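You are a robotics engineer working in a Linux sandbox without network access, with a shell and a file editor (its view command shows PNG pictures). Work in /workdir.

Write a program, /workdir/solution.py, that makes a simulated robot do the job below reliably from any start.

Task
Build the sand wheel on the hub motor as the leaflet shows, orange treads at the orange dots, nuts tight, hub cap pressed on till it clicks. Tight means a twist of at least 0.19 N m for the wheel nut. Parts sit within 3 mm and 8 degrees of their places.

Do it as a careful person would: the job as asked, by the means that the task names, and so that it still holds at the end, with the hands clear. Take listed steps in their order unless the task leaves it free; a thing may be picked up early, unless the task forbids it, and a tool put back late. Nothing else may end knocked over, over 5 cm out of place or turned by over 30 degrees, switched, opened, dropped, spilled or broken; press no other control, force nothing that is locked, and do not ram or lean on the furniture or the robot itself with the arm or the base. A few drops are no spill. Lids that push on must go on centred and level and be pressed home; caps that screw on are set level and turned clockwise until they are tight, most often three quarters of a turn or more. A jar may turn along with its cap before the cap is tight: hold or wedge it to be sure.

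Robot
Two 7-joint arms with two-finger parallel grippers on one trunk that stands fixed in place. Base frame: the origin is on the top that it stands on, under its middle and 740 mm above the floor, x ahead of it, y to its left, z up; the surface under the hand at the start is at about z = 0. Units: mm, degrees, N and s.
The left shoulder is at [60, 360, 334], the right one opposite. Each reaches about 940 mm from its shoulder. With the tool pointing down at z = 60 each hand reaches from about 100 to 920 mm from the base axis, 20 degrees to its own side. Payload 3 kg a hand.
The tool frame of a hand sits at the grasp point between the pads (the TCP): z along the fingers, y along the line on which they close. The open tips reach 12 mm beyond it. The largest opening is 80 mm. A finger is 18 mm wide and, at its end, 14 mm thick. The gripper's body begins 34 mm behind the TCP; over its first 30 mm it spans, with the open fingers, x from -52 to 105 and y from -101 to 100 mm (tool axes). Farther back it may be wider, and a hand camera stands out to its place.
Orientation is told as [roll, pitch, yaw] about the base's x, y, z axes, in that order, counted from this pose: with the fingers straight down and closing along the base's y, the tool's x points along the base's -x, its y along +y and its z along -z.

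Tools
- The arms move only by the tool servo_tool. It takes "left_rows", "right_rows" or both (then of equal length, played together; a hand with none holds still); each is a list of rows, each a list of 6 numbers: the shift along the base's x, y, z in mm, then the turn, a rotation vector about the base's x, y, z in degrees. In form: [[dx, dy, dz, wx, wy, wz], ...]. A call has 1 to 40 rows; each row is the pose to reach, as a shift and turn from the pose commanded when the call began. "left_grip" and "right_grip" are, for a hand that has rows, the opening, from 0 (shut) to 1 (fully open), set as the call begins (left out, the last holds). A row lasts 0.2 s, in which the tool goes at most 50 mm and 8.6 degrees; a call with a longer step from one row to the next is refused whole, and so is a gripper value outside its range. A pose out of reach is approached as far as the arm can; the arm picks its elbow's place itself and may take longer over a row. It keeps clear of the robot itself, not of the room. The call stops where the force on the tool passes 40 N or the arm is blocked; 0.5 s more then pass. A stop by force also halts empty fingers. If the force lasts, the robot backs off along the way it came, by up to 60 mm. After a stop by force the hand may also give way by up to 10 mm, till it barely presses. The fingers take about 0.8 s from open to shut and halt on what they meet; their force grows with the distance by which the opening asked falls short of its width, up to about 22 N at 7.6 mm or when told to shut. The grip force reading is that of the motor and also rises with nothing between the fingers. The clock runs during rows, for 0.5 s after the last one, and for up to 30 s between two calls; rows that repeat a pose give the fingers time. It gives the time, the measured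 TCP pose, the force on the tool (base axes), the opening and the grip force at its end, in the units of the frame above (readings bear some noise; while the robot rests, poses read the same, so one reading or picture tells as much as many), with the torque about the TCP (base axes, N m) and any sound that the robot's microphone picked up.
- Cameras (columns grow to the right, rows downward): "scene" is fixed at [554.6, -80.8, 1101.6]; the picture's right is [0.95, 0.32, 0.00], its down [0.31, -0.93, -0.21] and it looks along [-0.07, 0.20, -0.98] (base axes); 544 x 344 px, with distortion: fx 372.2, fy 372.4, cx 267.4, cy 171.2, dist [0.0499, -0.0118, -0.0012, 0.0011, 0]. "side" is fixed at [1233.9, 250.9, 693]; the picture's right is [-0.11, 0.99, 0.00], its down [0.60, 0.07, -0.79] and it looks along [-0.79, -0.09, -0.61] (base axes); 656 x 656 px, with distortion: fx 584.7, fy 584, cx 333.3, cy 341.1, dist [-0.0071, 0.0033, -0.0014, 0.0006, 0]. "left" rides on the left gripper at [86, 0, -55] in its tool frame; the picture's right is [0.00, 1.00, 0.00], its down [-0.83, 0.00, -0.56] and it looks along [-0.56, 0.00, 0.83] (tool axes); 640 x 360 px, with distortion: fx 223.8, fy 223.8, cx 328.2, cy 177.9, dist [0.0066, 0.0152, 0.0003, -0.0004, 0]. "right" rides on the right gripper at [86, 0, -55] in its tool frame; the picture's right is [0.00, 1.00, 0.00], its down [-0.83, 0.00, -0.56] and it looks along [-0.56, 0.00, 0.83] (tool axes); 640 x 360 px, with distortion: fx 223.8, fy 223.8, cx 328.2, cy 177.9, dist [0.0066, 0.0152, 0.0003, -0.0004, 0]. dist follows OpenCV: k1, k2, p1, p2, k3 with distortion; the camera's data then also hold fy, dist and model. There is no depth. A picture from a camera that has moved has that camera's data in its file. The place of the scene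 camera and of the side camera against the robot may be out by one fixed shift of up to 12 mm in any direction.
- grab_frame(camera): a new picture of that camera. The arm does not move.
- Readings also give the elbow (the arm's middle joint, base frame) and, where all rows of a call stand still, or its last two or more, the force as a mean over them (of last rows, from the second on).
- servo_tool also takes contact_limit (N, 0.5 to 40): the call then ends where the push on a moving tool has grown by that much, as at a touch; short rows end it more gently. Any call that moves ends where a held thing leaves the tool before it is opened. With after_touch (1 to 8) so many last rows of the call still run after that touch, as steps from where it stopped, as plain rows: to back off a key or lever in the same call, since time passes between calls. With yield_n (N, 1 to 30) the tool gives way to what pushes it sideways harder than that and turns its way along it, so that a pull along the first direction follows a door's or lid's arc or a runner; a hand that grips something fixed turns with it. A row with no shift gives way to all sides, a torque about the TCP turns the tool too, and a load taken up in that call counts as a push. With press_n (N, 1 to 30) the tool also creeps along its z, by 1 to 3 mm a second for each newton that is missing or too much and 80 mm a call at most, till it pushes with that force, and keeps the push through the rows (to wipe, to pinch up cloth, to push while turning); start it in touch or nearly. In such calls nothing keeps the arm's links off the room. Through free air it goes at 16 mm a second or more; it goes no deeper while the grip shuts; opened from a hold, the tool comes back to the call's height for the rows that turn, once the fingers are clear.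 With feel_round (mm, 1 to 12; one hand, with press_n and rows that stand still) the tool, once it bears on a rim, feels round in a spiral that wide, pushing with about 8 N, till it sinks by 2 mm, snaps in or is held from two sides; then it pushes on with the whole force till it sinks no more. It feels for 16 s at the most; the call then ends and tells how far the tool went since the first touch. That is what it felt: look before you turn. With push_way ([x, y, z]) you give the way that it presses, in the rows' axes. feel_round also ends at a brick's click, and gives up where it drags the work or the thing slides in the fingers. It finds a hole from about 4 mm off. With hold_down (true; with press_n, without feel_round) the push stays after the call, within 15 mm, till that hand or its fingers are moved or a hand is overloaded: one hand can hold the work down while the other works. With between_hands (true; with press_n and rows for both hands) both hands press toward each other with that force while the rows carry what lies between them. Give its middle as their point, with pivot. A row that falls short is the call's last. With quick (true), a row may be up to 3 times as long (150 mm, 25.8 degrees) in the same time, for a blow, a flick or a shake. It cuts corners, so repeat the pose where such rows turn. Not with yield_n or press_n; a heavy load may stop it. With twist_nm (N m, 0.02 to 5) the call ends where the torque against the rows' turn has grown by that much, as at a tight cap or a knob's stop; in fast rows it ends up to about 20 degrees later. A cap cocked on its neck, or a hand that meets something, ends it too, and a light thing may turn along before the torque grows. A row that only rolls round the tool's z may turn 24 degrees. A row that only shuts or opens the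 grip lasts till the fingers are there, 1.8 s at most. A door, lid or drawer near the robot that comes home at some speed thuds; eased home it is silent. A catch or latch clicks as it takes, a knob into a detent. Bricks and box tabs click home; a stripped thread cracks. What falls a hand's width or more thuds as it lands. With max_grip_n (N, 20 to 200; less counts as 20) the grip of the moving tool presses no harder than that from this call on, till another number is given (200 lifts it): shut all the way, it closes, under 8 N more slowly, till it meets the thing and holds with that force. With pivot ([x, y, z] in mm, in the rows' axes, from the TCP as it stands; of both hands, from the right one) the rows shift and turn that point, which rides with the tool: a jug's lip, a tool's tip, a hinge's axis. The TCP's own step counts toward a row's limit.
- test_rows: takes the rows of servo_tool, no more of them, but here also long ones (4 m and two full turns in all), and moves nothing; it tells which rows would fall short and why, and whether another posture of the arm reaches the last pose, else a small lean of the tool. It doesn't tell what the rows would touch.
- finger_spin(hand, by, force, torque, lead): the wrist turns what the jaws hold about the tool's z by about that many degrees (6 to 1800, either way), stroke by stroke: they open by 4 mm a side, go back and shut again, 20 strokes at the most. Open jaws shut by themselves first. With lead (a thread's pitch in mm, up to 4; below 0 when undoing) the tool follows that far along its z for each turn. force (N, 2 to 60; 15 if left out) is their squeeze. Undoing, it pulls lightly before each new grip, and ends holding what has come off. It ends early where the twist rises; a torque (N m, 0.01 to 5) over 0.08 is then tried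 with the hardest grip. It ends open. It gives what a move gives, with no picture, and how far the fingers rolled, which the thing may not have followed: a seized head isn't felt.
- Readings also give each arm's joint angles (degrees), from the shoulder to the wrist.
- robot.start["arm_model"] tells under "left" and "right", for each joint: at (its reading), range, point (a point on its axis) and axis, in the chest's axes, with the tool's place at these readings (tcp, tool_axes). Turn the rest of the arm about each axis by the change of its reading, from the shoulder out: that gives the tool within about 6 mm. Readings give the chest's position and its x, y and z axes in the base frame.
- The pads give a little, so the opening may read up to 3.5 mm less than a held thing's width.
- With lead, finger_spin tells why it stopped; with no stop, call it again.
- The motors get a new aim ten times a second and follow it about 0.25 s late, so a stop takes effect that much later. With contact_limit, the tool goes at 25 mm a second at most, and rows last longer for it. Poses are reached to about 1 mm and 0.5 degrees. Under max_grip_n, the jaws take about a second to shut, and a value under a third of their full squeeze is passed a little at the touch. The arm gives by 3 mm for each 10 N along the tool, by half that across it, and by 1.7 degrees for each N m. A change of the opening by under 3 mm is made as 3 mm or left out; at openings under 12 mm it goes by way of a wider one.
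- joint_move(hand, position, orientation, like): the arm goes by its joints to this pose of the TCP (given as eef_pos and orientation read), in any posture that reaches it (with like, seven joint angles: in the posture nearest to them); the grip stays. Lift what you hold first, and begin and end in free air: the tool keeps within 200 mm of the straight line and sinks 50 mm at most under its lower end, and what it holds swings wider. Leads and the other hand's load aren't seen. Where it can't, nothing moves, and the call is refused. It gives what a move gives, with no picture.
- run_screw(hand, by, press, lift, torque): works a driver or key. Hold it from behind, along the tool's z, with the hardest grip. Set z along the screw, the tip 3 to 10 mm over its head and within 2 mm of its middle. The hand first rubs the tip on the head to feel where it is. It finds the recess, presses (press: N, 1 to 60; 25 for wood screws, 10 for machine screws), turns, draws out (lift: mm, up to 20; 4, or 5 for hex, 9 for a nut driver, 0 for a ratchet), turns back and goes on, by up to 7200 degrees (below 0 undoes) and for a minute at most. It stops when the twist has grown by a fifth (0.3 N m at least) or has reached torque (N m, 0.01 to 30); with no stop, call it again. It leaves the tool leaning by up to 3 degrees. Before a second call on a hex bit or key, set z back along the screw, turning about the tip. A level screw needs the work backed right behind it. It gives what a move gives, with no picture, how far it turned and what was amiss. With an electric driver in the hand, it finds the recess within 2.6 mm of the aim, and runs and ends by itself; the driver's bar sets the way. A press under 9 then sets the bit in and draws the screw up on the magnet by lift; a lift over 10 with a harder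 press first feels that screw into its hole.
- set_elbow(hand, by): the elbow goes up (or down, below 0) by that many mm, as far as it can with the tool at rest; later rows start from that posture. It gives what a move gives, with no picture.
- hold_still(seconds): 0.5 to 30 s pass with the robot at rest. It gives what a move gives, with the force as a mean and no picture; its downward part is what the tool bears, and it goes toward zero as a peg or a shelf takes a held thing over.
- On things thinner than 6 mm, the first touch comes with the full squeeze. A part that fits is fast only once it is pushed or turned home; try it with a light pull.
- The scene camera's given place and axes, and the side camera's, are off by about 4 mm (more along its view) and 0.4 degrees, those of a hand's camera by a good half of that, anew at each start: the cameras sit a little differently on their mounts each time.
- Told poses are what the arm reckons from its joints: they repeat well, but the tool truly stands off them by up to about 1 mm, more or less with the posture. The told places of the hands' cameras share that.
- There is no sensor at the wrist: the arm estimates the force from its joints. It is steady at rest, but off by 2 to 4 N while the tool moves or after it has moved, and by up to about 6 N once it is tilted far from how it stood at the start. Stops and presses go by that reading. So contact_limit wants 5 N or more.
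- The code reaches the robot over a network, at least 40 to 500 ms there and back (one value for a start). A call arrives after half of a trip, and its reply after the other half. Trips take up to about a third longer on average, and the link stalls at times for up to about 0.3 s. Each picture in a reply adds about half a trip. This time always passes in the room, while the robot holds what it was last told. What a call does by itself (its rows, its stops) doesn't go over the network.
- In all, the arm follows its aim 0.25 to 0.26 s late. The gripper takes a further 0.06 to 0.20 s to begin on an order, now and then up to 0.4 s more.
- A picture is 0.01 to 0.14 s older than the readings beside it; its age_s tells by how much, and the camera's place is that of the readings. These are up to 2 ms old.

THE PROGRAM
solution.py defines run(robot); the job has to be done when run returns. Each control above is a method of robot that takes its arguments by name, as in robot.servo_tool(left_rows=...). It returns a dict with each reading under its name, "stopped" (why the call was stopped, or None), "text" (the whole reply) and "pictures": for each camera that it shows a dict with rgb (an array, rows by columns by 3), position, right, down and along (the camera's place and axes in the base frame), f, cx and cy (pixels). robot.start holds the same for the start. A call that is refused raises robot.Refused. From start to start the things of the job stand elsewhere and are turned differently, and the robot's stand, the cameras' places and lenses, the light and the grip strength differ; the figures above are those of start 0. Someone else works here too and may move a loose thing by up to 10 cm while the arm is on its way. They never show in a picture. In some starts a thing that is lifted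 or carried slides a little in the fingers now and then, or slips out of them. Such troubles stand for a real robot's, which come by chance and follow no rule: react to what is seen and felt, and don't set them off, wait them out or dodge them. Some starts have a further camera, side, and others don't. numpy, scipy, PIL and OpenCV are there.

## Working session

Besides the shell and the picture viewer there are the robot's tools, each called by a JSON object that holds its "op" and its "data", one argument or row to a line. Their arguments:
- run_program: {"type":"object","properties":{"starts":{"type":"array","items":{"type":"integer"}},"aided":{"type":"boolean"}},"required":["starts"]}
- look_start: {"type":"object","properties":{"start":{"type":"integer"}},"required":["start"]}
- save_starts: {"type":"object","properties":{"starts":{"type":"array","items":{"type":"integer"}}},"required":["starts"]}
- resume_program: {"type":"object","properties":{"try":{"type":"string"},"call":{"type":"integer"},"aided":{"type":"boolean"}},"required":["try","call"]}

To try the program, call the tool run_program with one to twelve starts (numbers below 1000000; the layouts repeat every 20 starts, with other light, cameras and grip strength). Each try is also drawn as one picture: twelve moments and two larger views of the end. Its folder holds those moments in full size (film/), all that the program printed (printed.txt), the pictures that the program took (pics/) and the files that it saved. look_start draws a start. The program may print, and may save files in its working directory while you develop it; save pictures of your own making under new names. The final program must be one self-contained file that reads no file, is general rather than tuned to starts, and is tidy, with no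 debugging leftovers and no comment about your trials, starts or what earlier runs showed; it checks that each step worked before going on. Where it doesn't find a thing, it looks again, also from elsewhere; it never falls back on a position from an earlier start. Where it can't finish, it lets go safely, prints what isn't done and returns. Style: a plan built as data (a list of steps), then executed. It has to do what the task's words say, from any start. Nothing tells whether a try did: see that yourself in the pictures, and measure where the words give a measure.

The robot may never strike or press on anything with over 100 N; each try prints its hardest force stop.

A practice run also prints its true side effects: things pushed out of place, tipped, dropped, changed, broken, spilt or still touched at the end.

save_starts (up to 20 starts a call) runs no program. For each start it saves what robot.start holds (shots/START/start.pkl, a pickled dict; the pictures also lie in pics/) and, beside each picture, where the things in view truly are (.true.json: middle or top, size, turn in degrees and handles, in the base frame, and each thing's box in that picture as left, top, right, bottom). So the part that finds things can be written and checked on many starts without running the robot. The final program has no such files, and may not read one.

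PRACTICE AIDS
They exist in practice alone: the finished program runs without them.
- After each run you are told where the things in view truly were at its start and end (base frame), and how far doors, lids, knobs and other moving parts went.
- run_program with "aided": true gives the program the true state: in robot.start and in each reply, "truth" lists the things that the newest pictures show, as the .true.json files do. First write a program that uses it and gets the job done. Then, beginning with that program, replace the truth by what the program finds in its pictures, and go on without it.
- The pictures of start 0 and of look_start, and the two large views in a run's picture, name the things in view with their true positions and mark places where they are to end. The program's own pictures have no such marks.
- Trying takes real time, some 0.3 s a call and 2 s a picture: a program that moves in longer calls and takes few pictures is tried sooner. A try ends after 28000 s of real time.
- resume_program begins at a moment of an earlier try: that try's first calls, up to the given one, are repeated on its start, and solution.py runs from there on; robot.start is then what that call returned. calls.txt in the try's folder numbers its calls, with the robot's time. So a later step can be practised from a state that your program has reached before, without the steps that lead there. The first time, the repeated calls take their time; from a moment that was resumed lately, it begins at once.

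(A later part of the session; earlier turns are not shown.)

```bash
cd /workdir; cat src/e_arm.py src/z_run.py
```

```text
# ---------------------------------------------------------------- arms

class Trouble(Exception):
    """A step did not work; the text says what was seen or felt."""


class Kinematics:
    """One arm's joints, worked out for many poses at once, with the elbow kept up."""

    def __init__(self, start, side):
        model = start["arm_model"][side]
        chest = shift(*start["chest position"])
        chest[:3, :3] = np.transpose(start["chest axes"])
        tool = shift(*model["tcp"])
        tool[:3, :3] = np.transpose(model["tool_axes"])
        self.tool = frame(apply(chest, tool[:3, 3]), (chest @ tool)[:3, 2], (chest @ tool)[:3, 1])
        self.points = apply(chest, model["point"])
        self.axes = unit(np.array(model["axis"]) @ chest[:3, :3].T)
        self.at = np.array(model["at"], float)
        self.low, self.high = np.array(model["range"], float).T
        self.shoulder = self.points[0]

    def forward(self, joints):
        """Tool poses, and each joint's point and axis."""
        joints = np.atleast_2d(joints)
        n = len(joints)
        spin, offset = np.tile(np.eye(3), (n, 1, 1)), np.zeros((n, 3))
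        points, axes = np.zeros((n, 7, 3)), np.zeros((n, 7, 3))
        for j in range(7):
            axes[:, j] = spin @ self.axes[j]
            points[:, j] = spin @ self.points[j] + offset
            spin = spin @ Rotation.from_rotvec(
                np.outer(joints[:, j] - self.at[j], self.axes[j]), degrees=True).as_matrix()
            offset = points[:, j] - spin @ self.points[j]
        poses = np.tile(np.eye(4), (n, 1, 1))
        poses[:, :3, :3] = spin @ self.tool[:3, :3]
        poses[:, :3, 3] = spin @ self.tool[:3, 3] + offset
        return poses, points, axes

    def solve(self, poses):
        """Joint angles for tool poses, and the degrees left to the nearest joint's end."""
        poses = np.asarray(poses).reshape(-1, 4, 4)
        joints = np.tile(self.at, (len(poses), 1))
        joints[:, [2, 4]] = 0
        wrist = poses[:, :3, 3] - 200 * poses[:, :3, 2] - self.shoulder
        bearing = np.degrees(np.arctan2(wrist[:, 1], wrist[:, 0]))
        first = heading(self.tool[:3, 3] - self.shoulder)
        joints[:, 0] += wrap(bearing - first) * np.sign(self.axes[0, 2])
        now, _, axes = self.forward(joints)
        quat = Rotation.from_matrix(now[:, :3, :3].transpose(0, 2, 1) @ poses[:, :3, :3]).as_quat()
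        sense = np.sign(np.sum(axes[:, 6] * now[:, :3, 2], 1))
        joints[:, 6] += sense * 2 * np.degrees(np.arctan2(quat[:, 2], quat[:, 3]))
        free = [0, 1, 3, 4, 5, 6]
        for _ in range(25):
            now, points, axes = self.forward(joints)
            spin = Rotation.from_matrix(poses[:, :3, :3] @ now[:, :3, :3].transpose(0, 2, 1))
            error = np.c_[(poses[:, :3, 3] - now[:, :3, 3]) / 300, spin.as_rotvec()]
            lever = np.cross(axes, now[:, None, :3, 3] - points) / 300
            slope = np.concatenate([lever, axes], 2)[:, free]
            step = np.linalg.solve(slope @ slope.transpose(0, 2, 1) + 1e-3 * np.eye(6),
                                   slope @ error[..., None])[..., 0]
            step *= np.minimum(1, 0.35 / (np.abs(step).max(1, keepdims=True) + 1e-9))
            joints[:, free] += np.degrees(step)
        middle = (self.low + self.high) / 2
        joints = middle + wrap(joints - middle)
        margin = np.minimum(joints - self.low, self.high - joints).min(1)
        return joints, np.where(np.abs(error).max(1) < 0.004, margin, -180.0)

    def roll_room(self, poses):
        """For each tool pose, how far the wrist can roll on from it in the sense that tightens."""
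        wrist = self.solve(poses)[0][:, 6]
        return self.high[6] - wrist if self.axes[6] @ self.tool[:3, 2] > 0 else wrist - self.low[6]


def line(start, goal, pace=45.0, swing=8.0):
    """Rows along a straight way, of at most pace mm and swing degrees each."""
    far, turned = apart(start, goal)
    n = int(max(1, np.ceil(far / pace), np.ceil(turned / swing)))
    return [stepped(start, between(start, goal) * (i + 1) / n) for i in range(n)]


class Hand:
    """One arm with its gripper and camera, and the part that it holds."""

    def __init__(self, robot, side, home):
        self.robot, self.side, self.home = robot, side, home
        self.arm, self.mount = Kinematics(robot.start, side), Mount()
        self.load, self.grasp, self.heard = None, None, ""
        self.read(robot.start)
        self.aim = self.pose

    def read(self, reply):
        side = self.side
        self.pose = shift(*(reply[side + "_eef_pos"] + self.mount.offset))
        told = Rotation.from_euler("xyz", reply[side + "_orientation"], degrees=True)
        self.pose[:3, :3] = told.as_matrix() @ FINGERS_DOWN[:3, :3]
        self.reply, self.gap = reply, reply[side + "_finger_gap"]
        self.twist = reply[side + "_moment"][2]
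        self.heard += str(reply.get("heard", ""))
        if self.load:
            self.load.pose = self.pose @ inv(self.grasp)

    def call(self, tool, **arguments):
        """Use one of the robot's tools. Tells why it was stopped, if it was."""
        try:
            self.read(getattr(self.robot, tool)(**arguments))
        except self.robot.Refused as refusal:
            raise Trouble(f"{tool} was refused: {refusal}")
        self.aim = self.pose
        return self.reply["stopped"]

    def rows(self, poses):
        """The poses as rows from the present aim; their turn goes on evenly past half a circle."""
        rows = [np.zeros(6)]
        for pose in poses:
            short = between(self.aim, pose)
            long = short - np.r_[0, 0, 0, 360 * unit(short[3:])]
            rows.append(min(short, long, key=lambda row: np.linalg.norm(row - rows[-1])))
        return {self.side + "_rows": [row.tolist() for row in rows[1:]]}

    def play(self, poses, gap=None, **options):
        """Run through these poses, one a row. Tells why it was stopped, if it was."""
        if gap is not None:
            options[self.side + "_grip"] = float(np.clip(gap / 80, 0, 1))
        for first in range(0, len(poses), 36):
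            some = poses[first:first + 36]
            stop = self.call("servo_tool", **self.rows(line(self.aim, some[0], 48, 8.5) + some[1:]), **options)
            far, turned = apart(self.pose, some[-1])
            if stop or far > 40 or turned > 15:
                return stop or "the arm fell short"
            if far < 2 and turned < 1.5:
                self.aim = some[-1]
        return None

    def cruise(self, poses, gap=None):
        """Run through poses in free air. The elbow tends to sink as the tool leans, so it is raised on the way."""
        leans = np.cumsum([angle(a[:3, 2], b[:3, 2]) for a, b in zip([self.aim] + poses, poses)])
        for _, leg in itertools.groupby(zip(leans // 30, poses), key=lambda pair: pair[0]):
            stop = self.play([pose for _, pose in leg], gap)
            if stop:
                return stop
            plain, margin = self.arm.solve(self.pose)
            sunk = self.arm.forward(plain)[1][0, 3, 2] - self.reply[self.side + "_elbow"][2]
            if sunk > 50 and margin[0] > 5:
                self.call("set_elbow", hand=self.side, by=sunk)
        return None

    def move(self, goal, pace=45.0, **options):
        """Go straight to a pose."""
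        return self.play(line(self.aim, goal, pace) + [goal], **options)

    def feel_toward(self, goal, pace, force, near=3.5):
        """Go toward a pose until something is touched. The force is only estimated, so an early touch is felt twice."""
        if self.move(goal, pace, contact_limit=force) and apart(self.pose, goal)[0] > near:
            self.move(goal, 2, contact_limit=force)

    def set_gap(self, gap):
        self.play([self.aim] * 5, gap)

    def sweep(self, start, goal):
        """Rows along the way that the joints allow, kept from sagging between the two poses."""
        far, turned = apart(start, goal)
        if turned < 20 and np.linalg.norm((goal - start)[:2, 3]) < 150:
            return line(start, goal) if far + turned > 0.1 else []
        joints, margin = self.arm.solve([start, goal])
        if margin.min() < -90:
            return line(start, goal)
        parts = np.linspace(0, 1, 241)
        way = self.arm.forward(joints[0] + np.outer(parts, joints[1] - joints[0]))[0]
        way[:, 2, 3] = np.maximum(way[:, 2, 3], start[2, 3] + parts * (goal[2, 3] - start[2, 3]))
        way[0], way[-1] = start, goal
        rows = [start]
        for before, pose in zip(way, way[1:]):
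            far, turned = apart(rows[-1], pose)
            if far > 45 or turned > 8.2:
                rows.append(before)
        return rows[1:] + [goal]

    def reaches(self, poses):
        """Ask the robot whether the arm can run through these poses."""
        some = np.unique(np.linspace(0, len(poses) - 1, 40).round().astype(int))
        try:
            return "every row is in reach" in self.robot.test_rows(**self.rows([poses[i] for i in some]))["text"]
        except self.robot.Refused:
            return False

    def strayed(self):
        """Whether the arm's posture is far from the plain one for which ways are planned."""
        return np.abs(self.arm.solve(self.pose)[0] - self.reply[self.side + "_joint angles"]).max() > 70

    def straighten(self):
        """Rise into free air, and go by the joints to the plain posture at the hand's own side."""
        for _ in range(2):
            self.move(shift(z=max(0.0, 420 - self.pose[2, 3])) @ self.aim, 15)
            if self.pose[2, 3] > 300:
                break
            self.call("set_elbow", hand=self.side, by=150)
        else:
            raise Trouble(f"the {self.side} hand can't rise from {self.pose[:3, 3].round()}")
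        told = Rotation.from_matrix((self.home @ FINGERS_DOWN)[:3, :3]).as_euler("xyz", degrees=True)
        self.call("joint_move", hand=self.side, position=self.home[:3, 3].tolist(), orientation=told.tolist(),
                  like=self.arm.solve(self.home)[0][0].tolist())

    def look(self):
        picture = self.robot.grab_frame(camera=self.side)["pictures"][self.side]
        return View(picture, self.mount, self.pose, self.gap)


# ---------------------------------------------------------------- the plan

@dataclass(eq=False)
class Step:
    """One thing to do: an action of the job, and for a part its kind and its seat on a base part."""
    words: str
    action: object
    kind: Kind = None
    base: Kind = None
    seat: np.ndarray = None
    after: object = None    # the step that has seated the part which this one works on


def mounting(words, kind, base, seat):
    return Step(words, Job.mount, kind, base, seat)


def on(earlier, words, action):
    """A step that works on the part which an earlier step has seated."""
    return Step(words, lambda job, step: action(job, step.after), after=earlier)


def plain(words, action):
    return Step(words, lambda job, _: action(job))


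def slot(number):
    return turn(z=40 * number) @ shift(SLOT_RADIUS, 0, TREAD_HALF)


NUTS = [mounting(f"set nut {i + 1} on its stud", WHEEL_NUT, BLUE_RIM, shift(*polar(STUD_RADIUS, a, 11.5)))
        for i, a in enumerate(STUDS)]
CAPPING = mounting("set the hub cap on", HUB_CAP, BLUE_RIM, shift(z=18.7))

PLAN = [
    plain("find the hub motor", Job.find_motor),
    plain("calibrate the hand cameras", Job.calibrate),
    plain("look for the parts", Job.survey),
    plain("make room round the motor", Job.make_room),
    mounting("put the slotted rim on the studs", WHITE_RIM, HUB, shift(z=8)),
    *[mounting(f"put an orange tread in slot {n + 1}", ORANGE_TREAD, WHITE_RIM, slot(n)) for n in (0, 3, 6)],
    *[mounting(f"put a black tread in slot {n + 1}", BLACK_TREAD, WHITE_RIM, slot(n)) for n in (1, 2, 4, 5, 7, 8)],
    plain("check the treads", Job.check_treads),
    mounting("put the outer rim on", BLUE_RIM, HUB, shift(z=63.7)),
    *[step for i, nut in enumerate(NUTS) for step in (nut, on(nut, f"screw nut {i + 1} down", Job.screw_down))],
    *[on(nut, f"tighten nut {i + 1}", Job.tighten) for i, nut in enumerate(NUTS)],
    CAPPING,
    on(CAPPING, "press the hub cap home", Job.press_home),
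    plain("clear the hands", Job.clear_hands),
]
TRIES = 12      # for each step


def run(robot):
    job, tries = Job(robot), dict.fromkeys(PLAN, 0)
    while len(job.done) < len(PLAN):
        step = next(step for step in PLAN if step not in job.done)
        if tries[step] == TRIES:
            break
        tries[step] += 1
        print(step.words)
        try:
            job.tidy_up()
            step.action(job, step)
            job.done.add(step)
        except Trouble as trouble:
            print("  trouble:", trouble)
    else:
        print("The wheel is built.")
        return
    try:
        job.let_go()
    except Trouble as trouble:
        print("  trouble:", trouble)
    print("Not done:", "; ".join(step.words for step in PLAN if step not in job.done))
```

View /workdir/runs/052_start158/film.png

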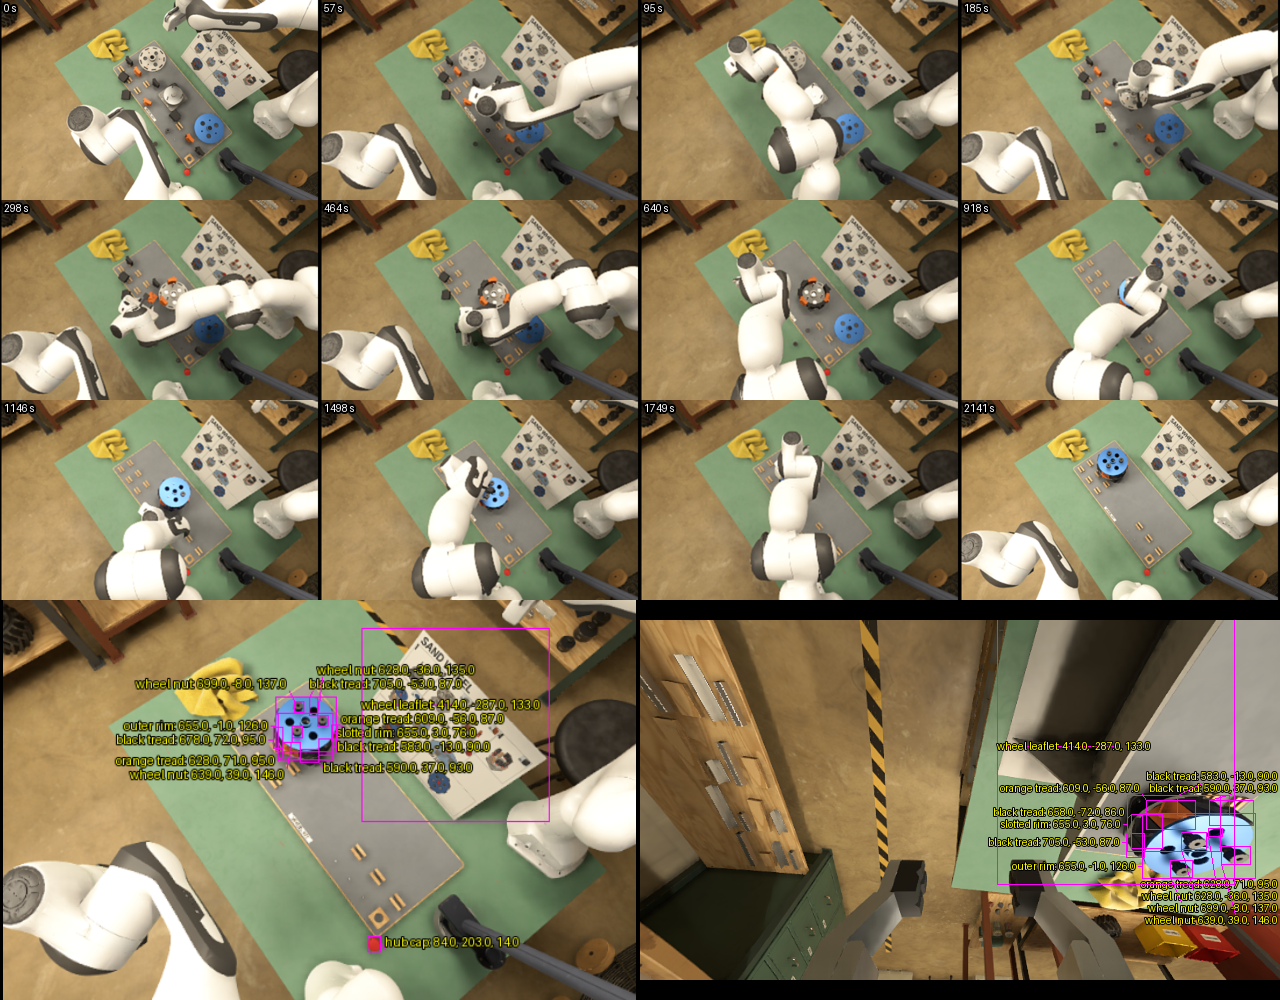

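```bash
cd /workdir; ls runs/052_start158 | head; wc -l runs/052_start158/calls.txt; head -5 runs/052_start158/calls.txt | cut -c1-300; cat dev/grabs.py; awk '{print}' runs/052_start158/calls.txt | grep -n "finger_spin" | cut -c1-200
```

```text
calls.txt
film
film.png
pics
printed.txt
solution.py
1172 runs/052_start158/calls.txt
1 0.1 s test_rows
2 1.7 s servo_tool
3 1.8 s test_rows
4 5.0 s servo_tool
5 5.1 s grab_frame
import json,glob,os,sys
def grabs(run):
    calls=[l.split() for l in open(f'runs/{run}/calls.txt')]
    gr=[(int(c[0]),float(c[1])) for c in calls if c[3]=='grab_frame']
    pics=sorted(glob.glob(f'runs/{run}/pics/*.json'),key=lambda p:int(os.path.basename(p).split('_')[0]))
    pics=[p for p in pics if not os.path.basename(p).startswith('000')]
    return [(n,t,p[:-5]) for (n,t),p in zip(gr,pics)]
if __name__=='__main__':
    for n,t,p in grabs(sys.argv[1]):
        if float(sys.argv[2])<t<float(sys.argv[3]):
            j=json.load(open(p+'.json')); print(n,t,os.path.basename(p),[round(x) for x in j['position']],end=' | ')
574:574 917.8 s finger_spin
582:582 973.4 s finger_spin
590:590 1028.0 s finger_spin
702:702 1254.5 s finger_spin
710:710 1309.7 s finger_spin
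718:718 1366.7 s finger_spin
726:726 1414.6 s finger_spin
```

```bash
cd /workdir; sed -n 726,860p runs/052_start158/calls.txt | awk '{printf "%s %s %s | ", $1,$2,substr($4,1,5)}'; echo; python3 dev/grabs.py 052_start158 1460 1700
```

```text
726 1414.6 finge | 727 1416.0 servo | 728 1418.1 test_ | 729 1421.8 servo | 730 1422.0 test_ | 731 1422.1 test_ | 732 1422.2 test_ | 733 1422.3 test_ | 734 1422.5 test_ | 735 1422.6 test_ | 736 1422.7 test_ | 737 1422.8 test_ | 738 1423.0 test_ | 739 1423.1 test_ | 740 1423.2 test_ | 741 1423.3 test_ | 742 1423.5 test_ | 743 1423.6 test_ | 744 1423.8 test_ | 745 1423.9 test_ | 746 1424.0 test_ | 747 1424.1 test_ | 748 1424.2 test_ | 749 1424.4 test_ | 750 1424.5 test_ | 751 1424.6 test_ | 752 1424.7 test_ | 753 1424.8 test_ | 754 1425.0 test_ | 755 1427.3 servo | 756 1430.1 servo | 757 1430.1 grab_ | 758 1431.6 servo | 759 1434.3 servo | 760 1436.3 servo | 761 1437.9 servo | 762 1439.0 servo | 763 1439.1 grab_ | 764 1439.4 test_ | 765 1442.0 servo | 766 1443.6 servo | 767 1445.1 servo | 768 1445.2 grab_ | 769 1447.0 servo | 770 1448.8 servo | 771 1448.9 grab_ | 772 1451.4 servo | 773 1452.7 servo | 774 1453.9 servo | 775 1455.1 servo | 776 1456.0 servo | 777 1456.1 grab_ | 778 1458.3 servo | 779 1459.5 servo | 780 1466.7 servo | 781 1467.9 servo | 782 1469.0 servo | 783 1470.0 servo | 784 1470.1 grab_ | 785 1472.4 servo | 786 1473.6 servo | 787 1474.8 servo | 788 1476.0 servo | 789 1476.9 servo | 790 1477.0 grab_ | 791 1479.4 servo | 792 1480.7 servo | 793 1497.9 servo | 794 1499.1 servo | 795 1500.4 servo | 796 1501.5 servo | 797 1501.7 test_ | 798 1504.8 servo | 799 1507.8 servo | 800 1507.9 grab_ | 801 1508.0 test_ | 802 1511.2 servo | 803 1511.3 grab_ | 804 1511.5 test_ | 805 1514.6 servo | 806 1514.7 grab_ | 807 1514.9 test_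 | 808 1522.7 servo | 809 1522.7 grab_ | 810 1523.2 test_ | 811 1526.3 servo | 812 1526.5 grab_ | 813 1526.7 test_ | 814 1529.1 servo | 815 1529.1 grab_ | 816 1529.3 test_ | 817 1531.7 servo | 818 1531.8 grab_ | 819 1532.0 test_ | 820 1534.3 servo | 821 1534.4 grab_ | 822 1534.6 test_ | 823 1542.4 servo | 824 1544.3 set_e | 825 1544.3 grab_ | 826 1544.5 test_ | 827 1546.3 servo | 828 1546.3 grab_ | 829 1554.2 test_ | 830 1559.0 servo | 831 1559.1 grab_ | 832 1560.4 servo | 833 1563.1 servo | 834 1565.1 servo | 835 1566.7 servo | 836 1567.8 servo | 837 1569.0 servo | 838 1569.1 test_ | 839 1572.5 servo | 840 1572.6 grab_ | 841 1572.7 test_ | 842 1575.1 servo | 843 1575.2 grab_ | 844 1575.4 test_ | 845 1577.7 servo | 846 1577.8 grab_ | 847 1578.0 test_ | 848 1580.3 servo | 849 1580.4 grab_ | 850 1580.6 test_ | 851 1588.4 servo | 852 1590.1 set_e | 853 1590.1 grab_ | 854 1590.3 test_ | 855 1592.1 servo | 856 1592.2 grab_ | 857 1599.7 test_ | 858 1606.5 servo | 859 1606.5 grab_ | 860 1607.8 servo | 
784 1470.1 841_left [439, 48, 261] | 790 1477.0 847_left [439, 48, 260] | 800 1507.9 858_left [525, 53, 281] | 803 1511.3 861_left [407, 85, 280] | 806 1514.7 864_left [376, -32, 280] | 809 1522.7 867_left [493, -64, 281] | 812 1526.5 870_left [583, 128, 247] | 815 1529.1 873_left [452, 139, 284] | 818 1531.8 876_left [322, 128, 247] | 821 1534.4 879_left [378, 10, 284] | 825 1544.3 883_left [528, -78, 247] | 828 1546.3 886_left [526, 11, 284] | 831 1559.1 889_left [391, 139, 261] | 840 1572.6 898_left [577, 148, 246] | 843 1575.2 901_left [446, 158, 284] | 846 1577.8 905_left [315, 148, 246] | 849 1580.4 908_left [372, 30, 284] | 853 1590.1 912_left [522, -59, 246] | 856 1592.2 915_left [521, 29, 285] | 859 1606.5 918_left [398, 23, 256] | 868 1621.7 927_left [613, 125, 247] | 871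 1624.3 930_left [481, 135, 284] | 874 1627.0 933_left [351, 125, 247] | 877 1629.6 936_left [407, 7, 284] | 881 1639.5 940_left [557, -81, 247] | 884 1641.6 943_left [555, 6, 284] | 887 1651.3 946_left [607, 48, 256] | 896 1663.4 956_left [655, 124, 246] | 899 1666.0 959_left [524, 134, 284] | 902 1668.6 962_left [393, 124, 247] | 905 1671.2 965_left [451, 5, 284] | 908 1679.2 968_left [600, -82, 246] | 911 1681.3 971_left [599, 6, 284] | 914 1695.0 974_left [496, 13, 262] | 
```

```bash
cd /workdir; python3 dev/grabs.py 052_start158 1425 1470; echo; cat dev/mont.py; ls runs/052_start158/pics | sed -n '1,3p'; ls runs/052_start158/pics | grep -E '^8[2-6]' | grep png | tr '\n' ' '
```

```text
757 1430.1 814_left [157, 183, 162] | 763 1439.1 820_left [157, 200, 166] | 768 1445.2 825_left [437, 47, 283] | 771 1448.9 828_left [438, 47, 261] | 777 1456.1 834_left [439, 50, 261] | 
import sys,cv2,pickle,numpy as np
# usage: mont.py dir cols scale name[:x0,y0,x1,y1] ...
d=sys.argv[1]; cols=int(sys.argv[2]); sc=float(sys.argv[3]); ims=[]
for a in sys.argv[4:]:
    n,_,c=a.partition(':')
    if n.endswith('.png') or n.endswith('.jpg'): im=cv2.imread(f'{d}/{n}')
    else:
        r=pickle.load(open(f'{d}/{n}.pkl','rb')); im=list(r['pictures'].values())[0]['rgb'][:,:,::-1]
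    if c:
        x0,y0,x1,y1=map(int,c.split(',')); im=im[y0:y1,x0:x1]
    im=cv2.resize(im,None,fx=sc,fy=sc,interpolation=cv2.INTER_CUBIC if sc>=1 else cv2.INTER_AREA)
    cv2.putText(im,n,(3,14),0,0.5,(0,255,255),1); ims.append(im)
H=max(i.shape[0] for i in ims); W=max(i.shape[1] for i in ims)
ims=[cv2.copyMakeBorder(i,0,H-i.shape[0],0,W-i.shape[1],0) for i in ims]
while len(ims)%cols: ims.append(ims[0]*0)
cv2.imwrite('/workdir/view/a.png',np.vstack([np.hstack(ims[i:i+cols]) for i in range(0,len(ims),cols)]))
000_left.json
000_left.png
000_right.json
820_left.png 825_left.png 828_left.png 834_left.png 841_left.png 847_left.png 858_left.png 861_left.png 864_left.png 867_left.png 
```

```bash
cd /workdir; python3 dev/mont.py runs/052_start158/pics 3 1.6 820_left.png:200,100,460,330 825_left.png:200,100,460,330 828_left.png:200,100,460,330 834_left.png:200,100,460,330 841_left.png:200,100,460,330 847_left.png:200,100,460,330 858_left.png:200,60,460,290 861_left.png:200,60,460,290 864_left.png:200,60,460,290
```

```text
(no output)
```

View /workdir/view/a.png

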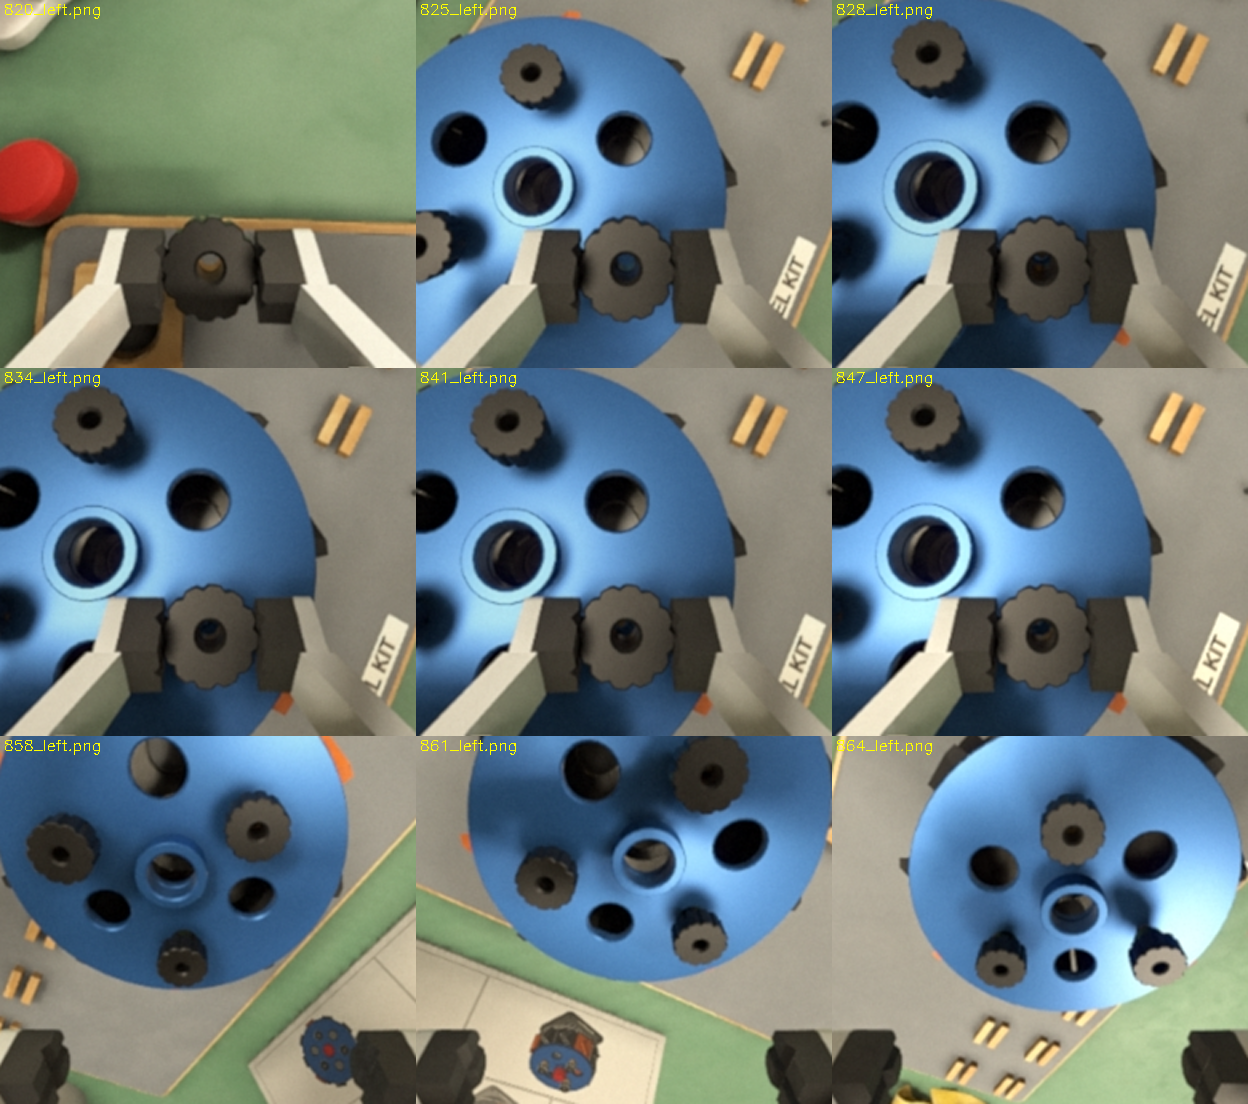

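View /workdir/runs/052_start154/film.png

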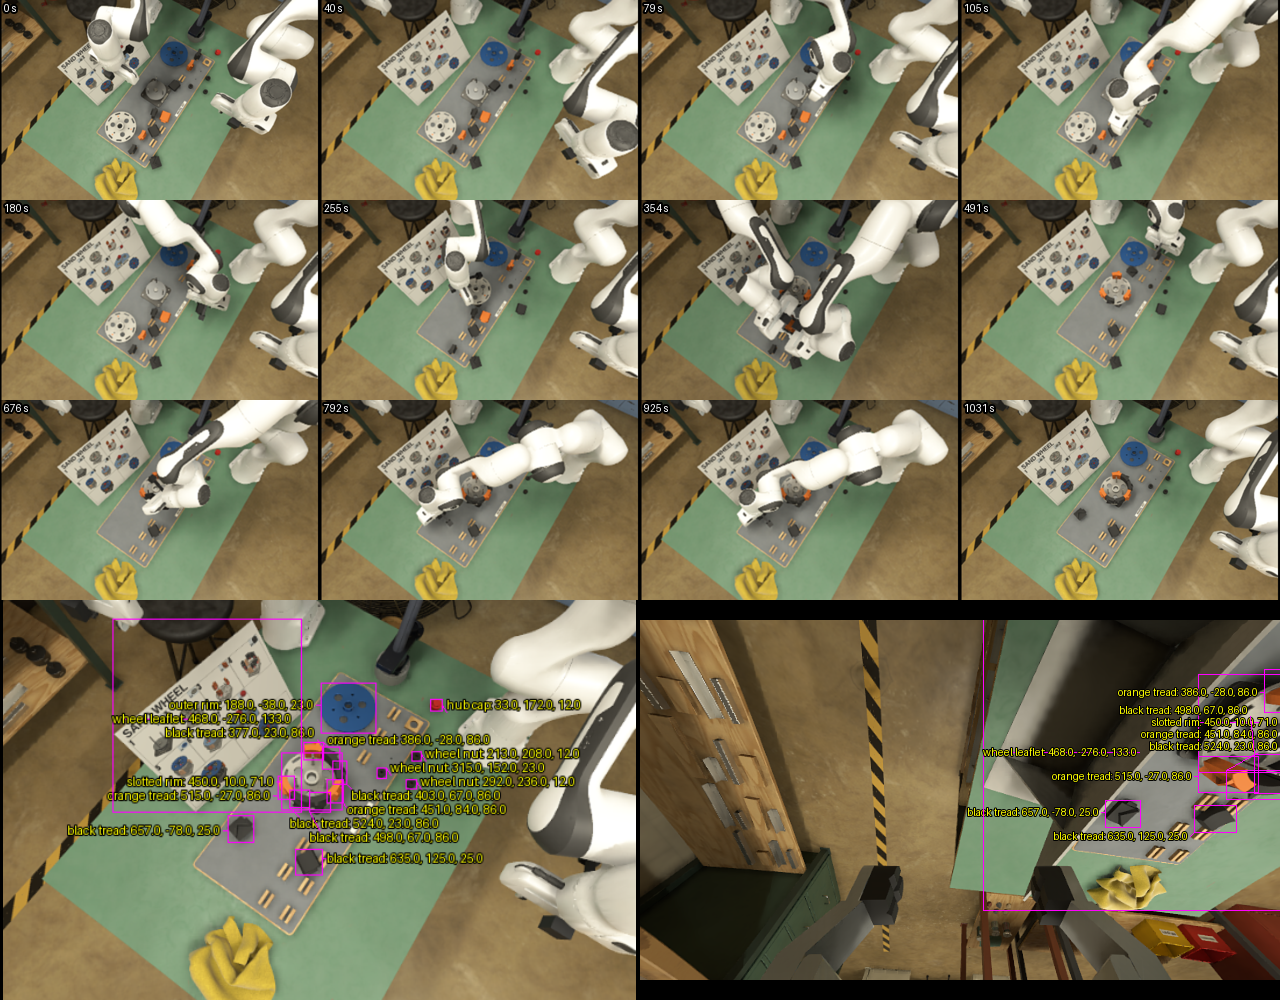

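```bash
cd /workdir; python3 dev/grabs.py 052_start154 560 900; echo; cat dev/job.py; cat dev/raw.py; cat dev/ck134.py
```

```text
310 565.8 352_left [685, 134, 113] | 315 573.8 357_left [638, 234, 179] | 319 579.4 362_right [554, 23, 297] | 328 594.6 371_right [555, 67, 264] | 332 599.2 375_right [334, 18, 229] | 335 604.2 378_right [336, 14, 177] | 341 611.5 385_right [336, 15, 177] | 347 620.6 391_right [338, 12, 218] | 350 628.9 394_right [516, 295, 100] | 356 639.0 400_right [502, 291, 100] | 362 647.0 407_right [709, 31, 179] | 367 655.6 412_left [630, 229, 323] | 376 671.6 421_left [661, 198, 294] | 381 683.1 427_left [386, 109, 227] | 384 688.1 430_left [389, 108, 176] | 390 695.3 436_left [388, 109, 176] | 396 704.4 442_left [390, 106, 219] | 399 707.7 445_left [454, 65, 253] | 402 712.5 449_left [305, 65, 252] | 405 719.7 452_left [422, -52, 253] | 408 729.7 455_left [209, 30, 138] | 414 739.8 461_left [210, 30, 132] | 417 745.5 464_left [675, 4, 113] | 423 755.0 471_left [678, 3, 138] | 426 758.1 474_left [677, 2, 137] | 432 768.2 480_left [676, 3, 132] | 435 770.4 483_left [676, 4, 112] | 441 780.0 489_left [676, 3, 138] | 444 783.0 492_left [675, 4, 137] | 450 793.3 499_left [675, 5, 132] | 453 795.5 502_left [675, 4, 112] | 459 805.3 508_left [676, 5, 136] | 462 808.3 511_left [675, 4, 138] | 468 818.6 517_left [674, 3, 132] | 471 820.8 520_left [675, 5, 111] | 477 830.3 526_left [675, 5, 136] | 480 833.4 529_left [675, 4, 137] | 486 843.5 536_left [675, 5, 133] | 489 845.8 539_left [675, 5, 113] | 495 855.5 545_left [674, 4, 138] | 498 858.6 548_left [675, 4, 137] | 504 868.7 554_left [676, 5, 132] | 507 870.9 557_left [677, 4, 112] | 513 880.4 564_left [676, 4, 137] | 516 883.6 567_left [676, 4, 136] | 522 893.5 573_left [676, 3, 132] | 525 895.7 576_left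 [674, 4, 112] | 
# helper: job(run,n) -> a Job with the bench of a checkpoint, hands at home (no robot)
import sys; _a=sys.argv; sys.argv=['x']; exec(open('/workdir/dev/show.py').read()); sys.argv=_a
import time
np.set_printoptions(precision=1,suppress=True,linewidth=170)
def job(run,n):
    R=Run(run); c=R.checkpoint(n)
    class Rb: start=c['start']
    j=Job(Rb); b=R.bench(n); j.bench.parts,j.bench.board=b.parts,b.board
    for h in j.hands: h.pose=h.aim=h.home
    return R,j
# Raw(run): views of a clean run (no dbg.pkl); calibrates offline from its pictures
import sys,os; os.environ['OPENBLAS_NUM_THREADS']='1'
exec(open('/workdir/dev/meas.py').read())
import json,glob
sys.path.insert(0,'/workdir/dev'); from grabs import grabs
np.set_printoptions(precision=1,suppress=True,linewidth=170)
CAM=frame([86,0,-55],[-0.562,0,0.827],[-0.827,0,-0.562])
class Raw:
    def __init__(s,run):
        s.run=run; s.g={int(os.path.basename(p).split('_')[0]):p for _,_,p in grabs(run)}; s.mounts={'left':Mount(),'right':Mount()}; s.board=None
        f=f'/tmp/cal_{run}.pkl'
        if os.path.exists(f):
            s.motor,ms=pickle.load(open(f,'rb'))
            for k in ms: s.mounts[k].__dict__.update(ms[k])
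        else:
            s.calibrate(); pickle.dump((s.motor,{k:m.__dict__ for k,m in s.mounts.items()}),open(f,'wb'))
        s.board=s.motor@shift(z=-FLANGE_HEIGHT)@turn(z=-90)
        for n in list(s.g)[9:22]: s.view(n)
    def side(s,n): return s.g[n].split('_')[-1]
    def view(s,n,gap=80):
        p=s.g[n]; j=json.load(open(p+'.json')); j['rgb']=cv2.imread(p+'.png')[:,:,::-1].copy(); mt=s.mounts[s.side(n)]
        j['position']=np.array(j['position'])
        tool=frame(j['position']+mt.offset,j['along'],j['down'])@inv(CAM)
        v=View(j,mt,tool,gap); v.tool=tool; v.n=n
        if s.board is not None: v.tints=tints(v,moved(s.board,BOARD.solids),BOARD_TOP)
        return v
    def calibrate(s):
        ns=list(s.g); motor=upright(find_level(MOTOR,55,FLANGE_HEIGHT,s.view(ns[0]),range(0,360,15))[0][0]); poses=[]
        near=[heading(motor[:3,0])+a for a in(-4,0,4)]
        for side in('left','right'):
            mt=s.mounts[side]; views=[s.view(n) for n in ns[1:9] if s.side(n)==side]
            seen=[(v,*find_level(MOTOR,55,FLANGE_HEIGHT,v,near)[0]) for v in views]
            seen=[(v,p) for v,p,sc in seen if sc>SURE and apart(p,motor)[0]<30]
            slopes=np.vstack([np.c_[np.eye(3),-v.told[:3,:3]] for v,_ in seen]+[np.r_[UP,0,0,0]])
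            places=np.concatenate([p[:3,3] for _,p in seen]+[[FLANGE_HEIGHT]])
            place,error=np.split(np.linalg.lstsq(slopes,places,rcond=None)[0],2); mt.error=shift(*error)
            pose,score=fit(MOTOR,frame(place,UP,seen[0][1][:3,1]),[v for v,_ in seen],give=level(3,2,0.5,0.15),mount=mt)
            poses.append(upright(pose))
        s.motor=stepped(poses[0],between(*poses)/2)
        for side,p in zip(('left','right'),poses): s.mounts[side].offset=s.motor[:3,3]-p[:3,3]
exec(open('/workdir/dev/raw.py').read())
R=Raw('048_start134'); rim=R.motor@shift(z=8); held=sys.argv[1]=='held'
st=pickle.load(open('/workdir/shots/134/start.pkl','rb')); st={k:v for k,v in st.items() if k not in('pictures','truth')}
idx={s.words:i for i,s in enumerate(PLAN)}
parts=[('hub motor',R.motor,'fixed'),('slotted rim',rim,idx['put the slotted rim on the studs'])]
for n in range(9):
    k='black' if n%3 else 'orange'; parts.append((k+' tread',rim@slot(n),idx[f"put {'a' if n%3 else 'an'} {k} tread in slot {n+1}"]))
done=list(range(idx['check the treads'])); loads=[(None,None)]*2
if held:
    v=R.view(523,26); p=identify(BLACK_TREAD,[frame([640.8,120.7,213.5],[0,-0.8,-0.6],v.tool[:3,0]*s) for s in(1,-1)],[v],np.zeros((0,14,4)),0,0)
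    print(p[1],p[0][:3,3],p[0][:3,2]); p=p[0]@turn(x=180)
    parts[-1]=('black tread',p,None); done=done[:-1]; loads=[(len(parts)-1,inv(p)@v.tool),(None,None)]; print(loads[0][1])
parts+=[(k,p,None) for k,p in pickle.load(open('/workdir/dev/lay14.pkl','rb')) if k in('outer rim','wheel nut','hub cap')]
print([(k,p[:3,3].round()) for k,p,_ in parts[-5:]])
pickle.dump(dict(n=int(sys.argv[2]),start=st,board=R.board,parts=parts,done=done,lost=[],mounts=[R.mounts[s].__dict__ for s in('left','right')],loads=loads),open('/workdir/dev/ck.pkl','wb'))
```

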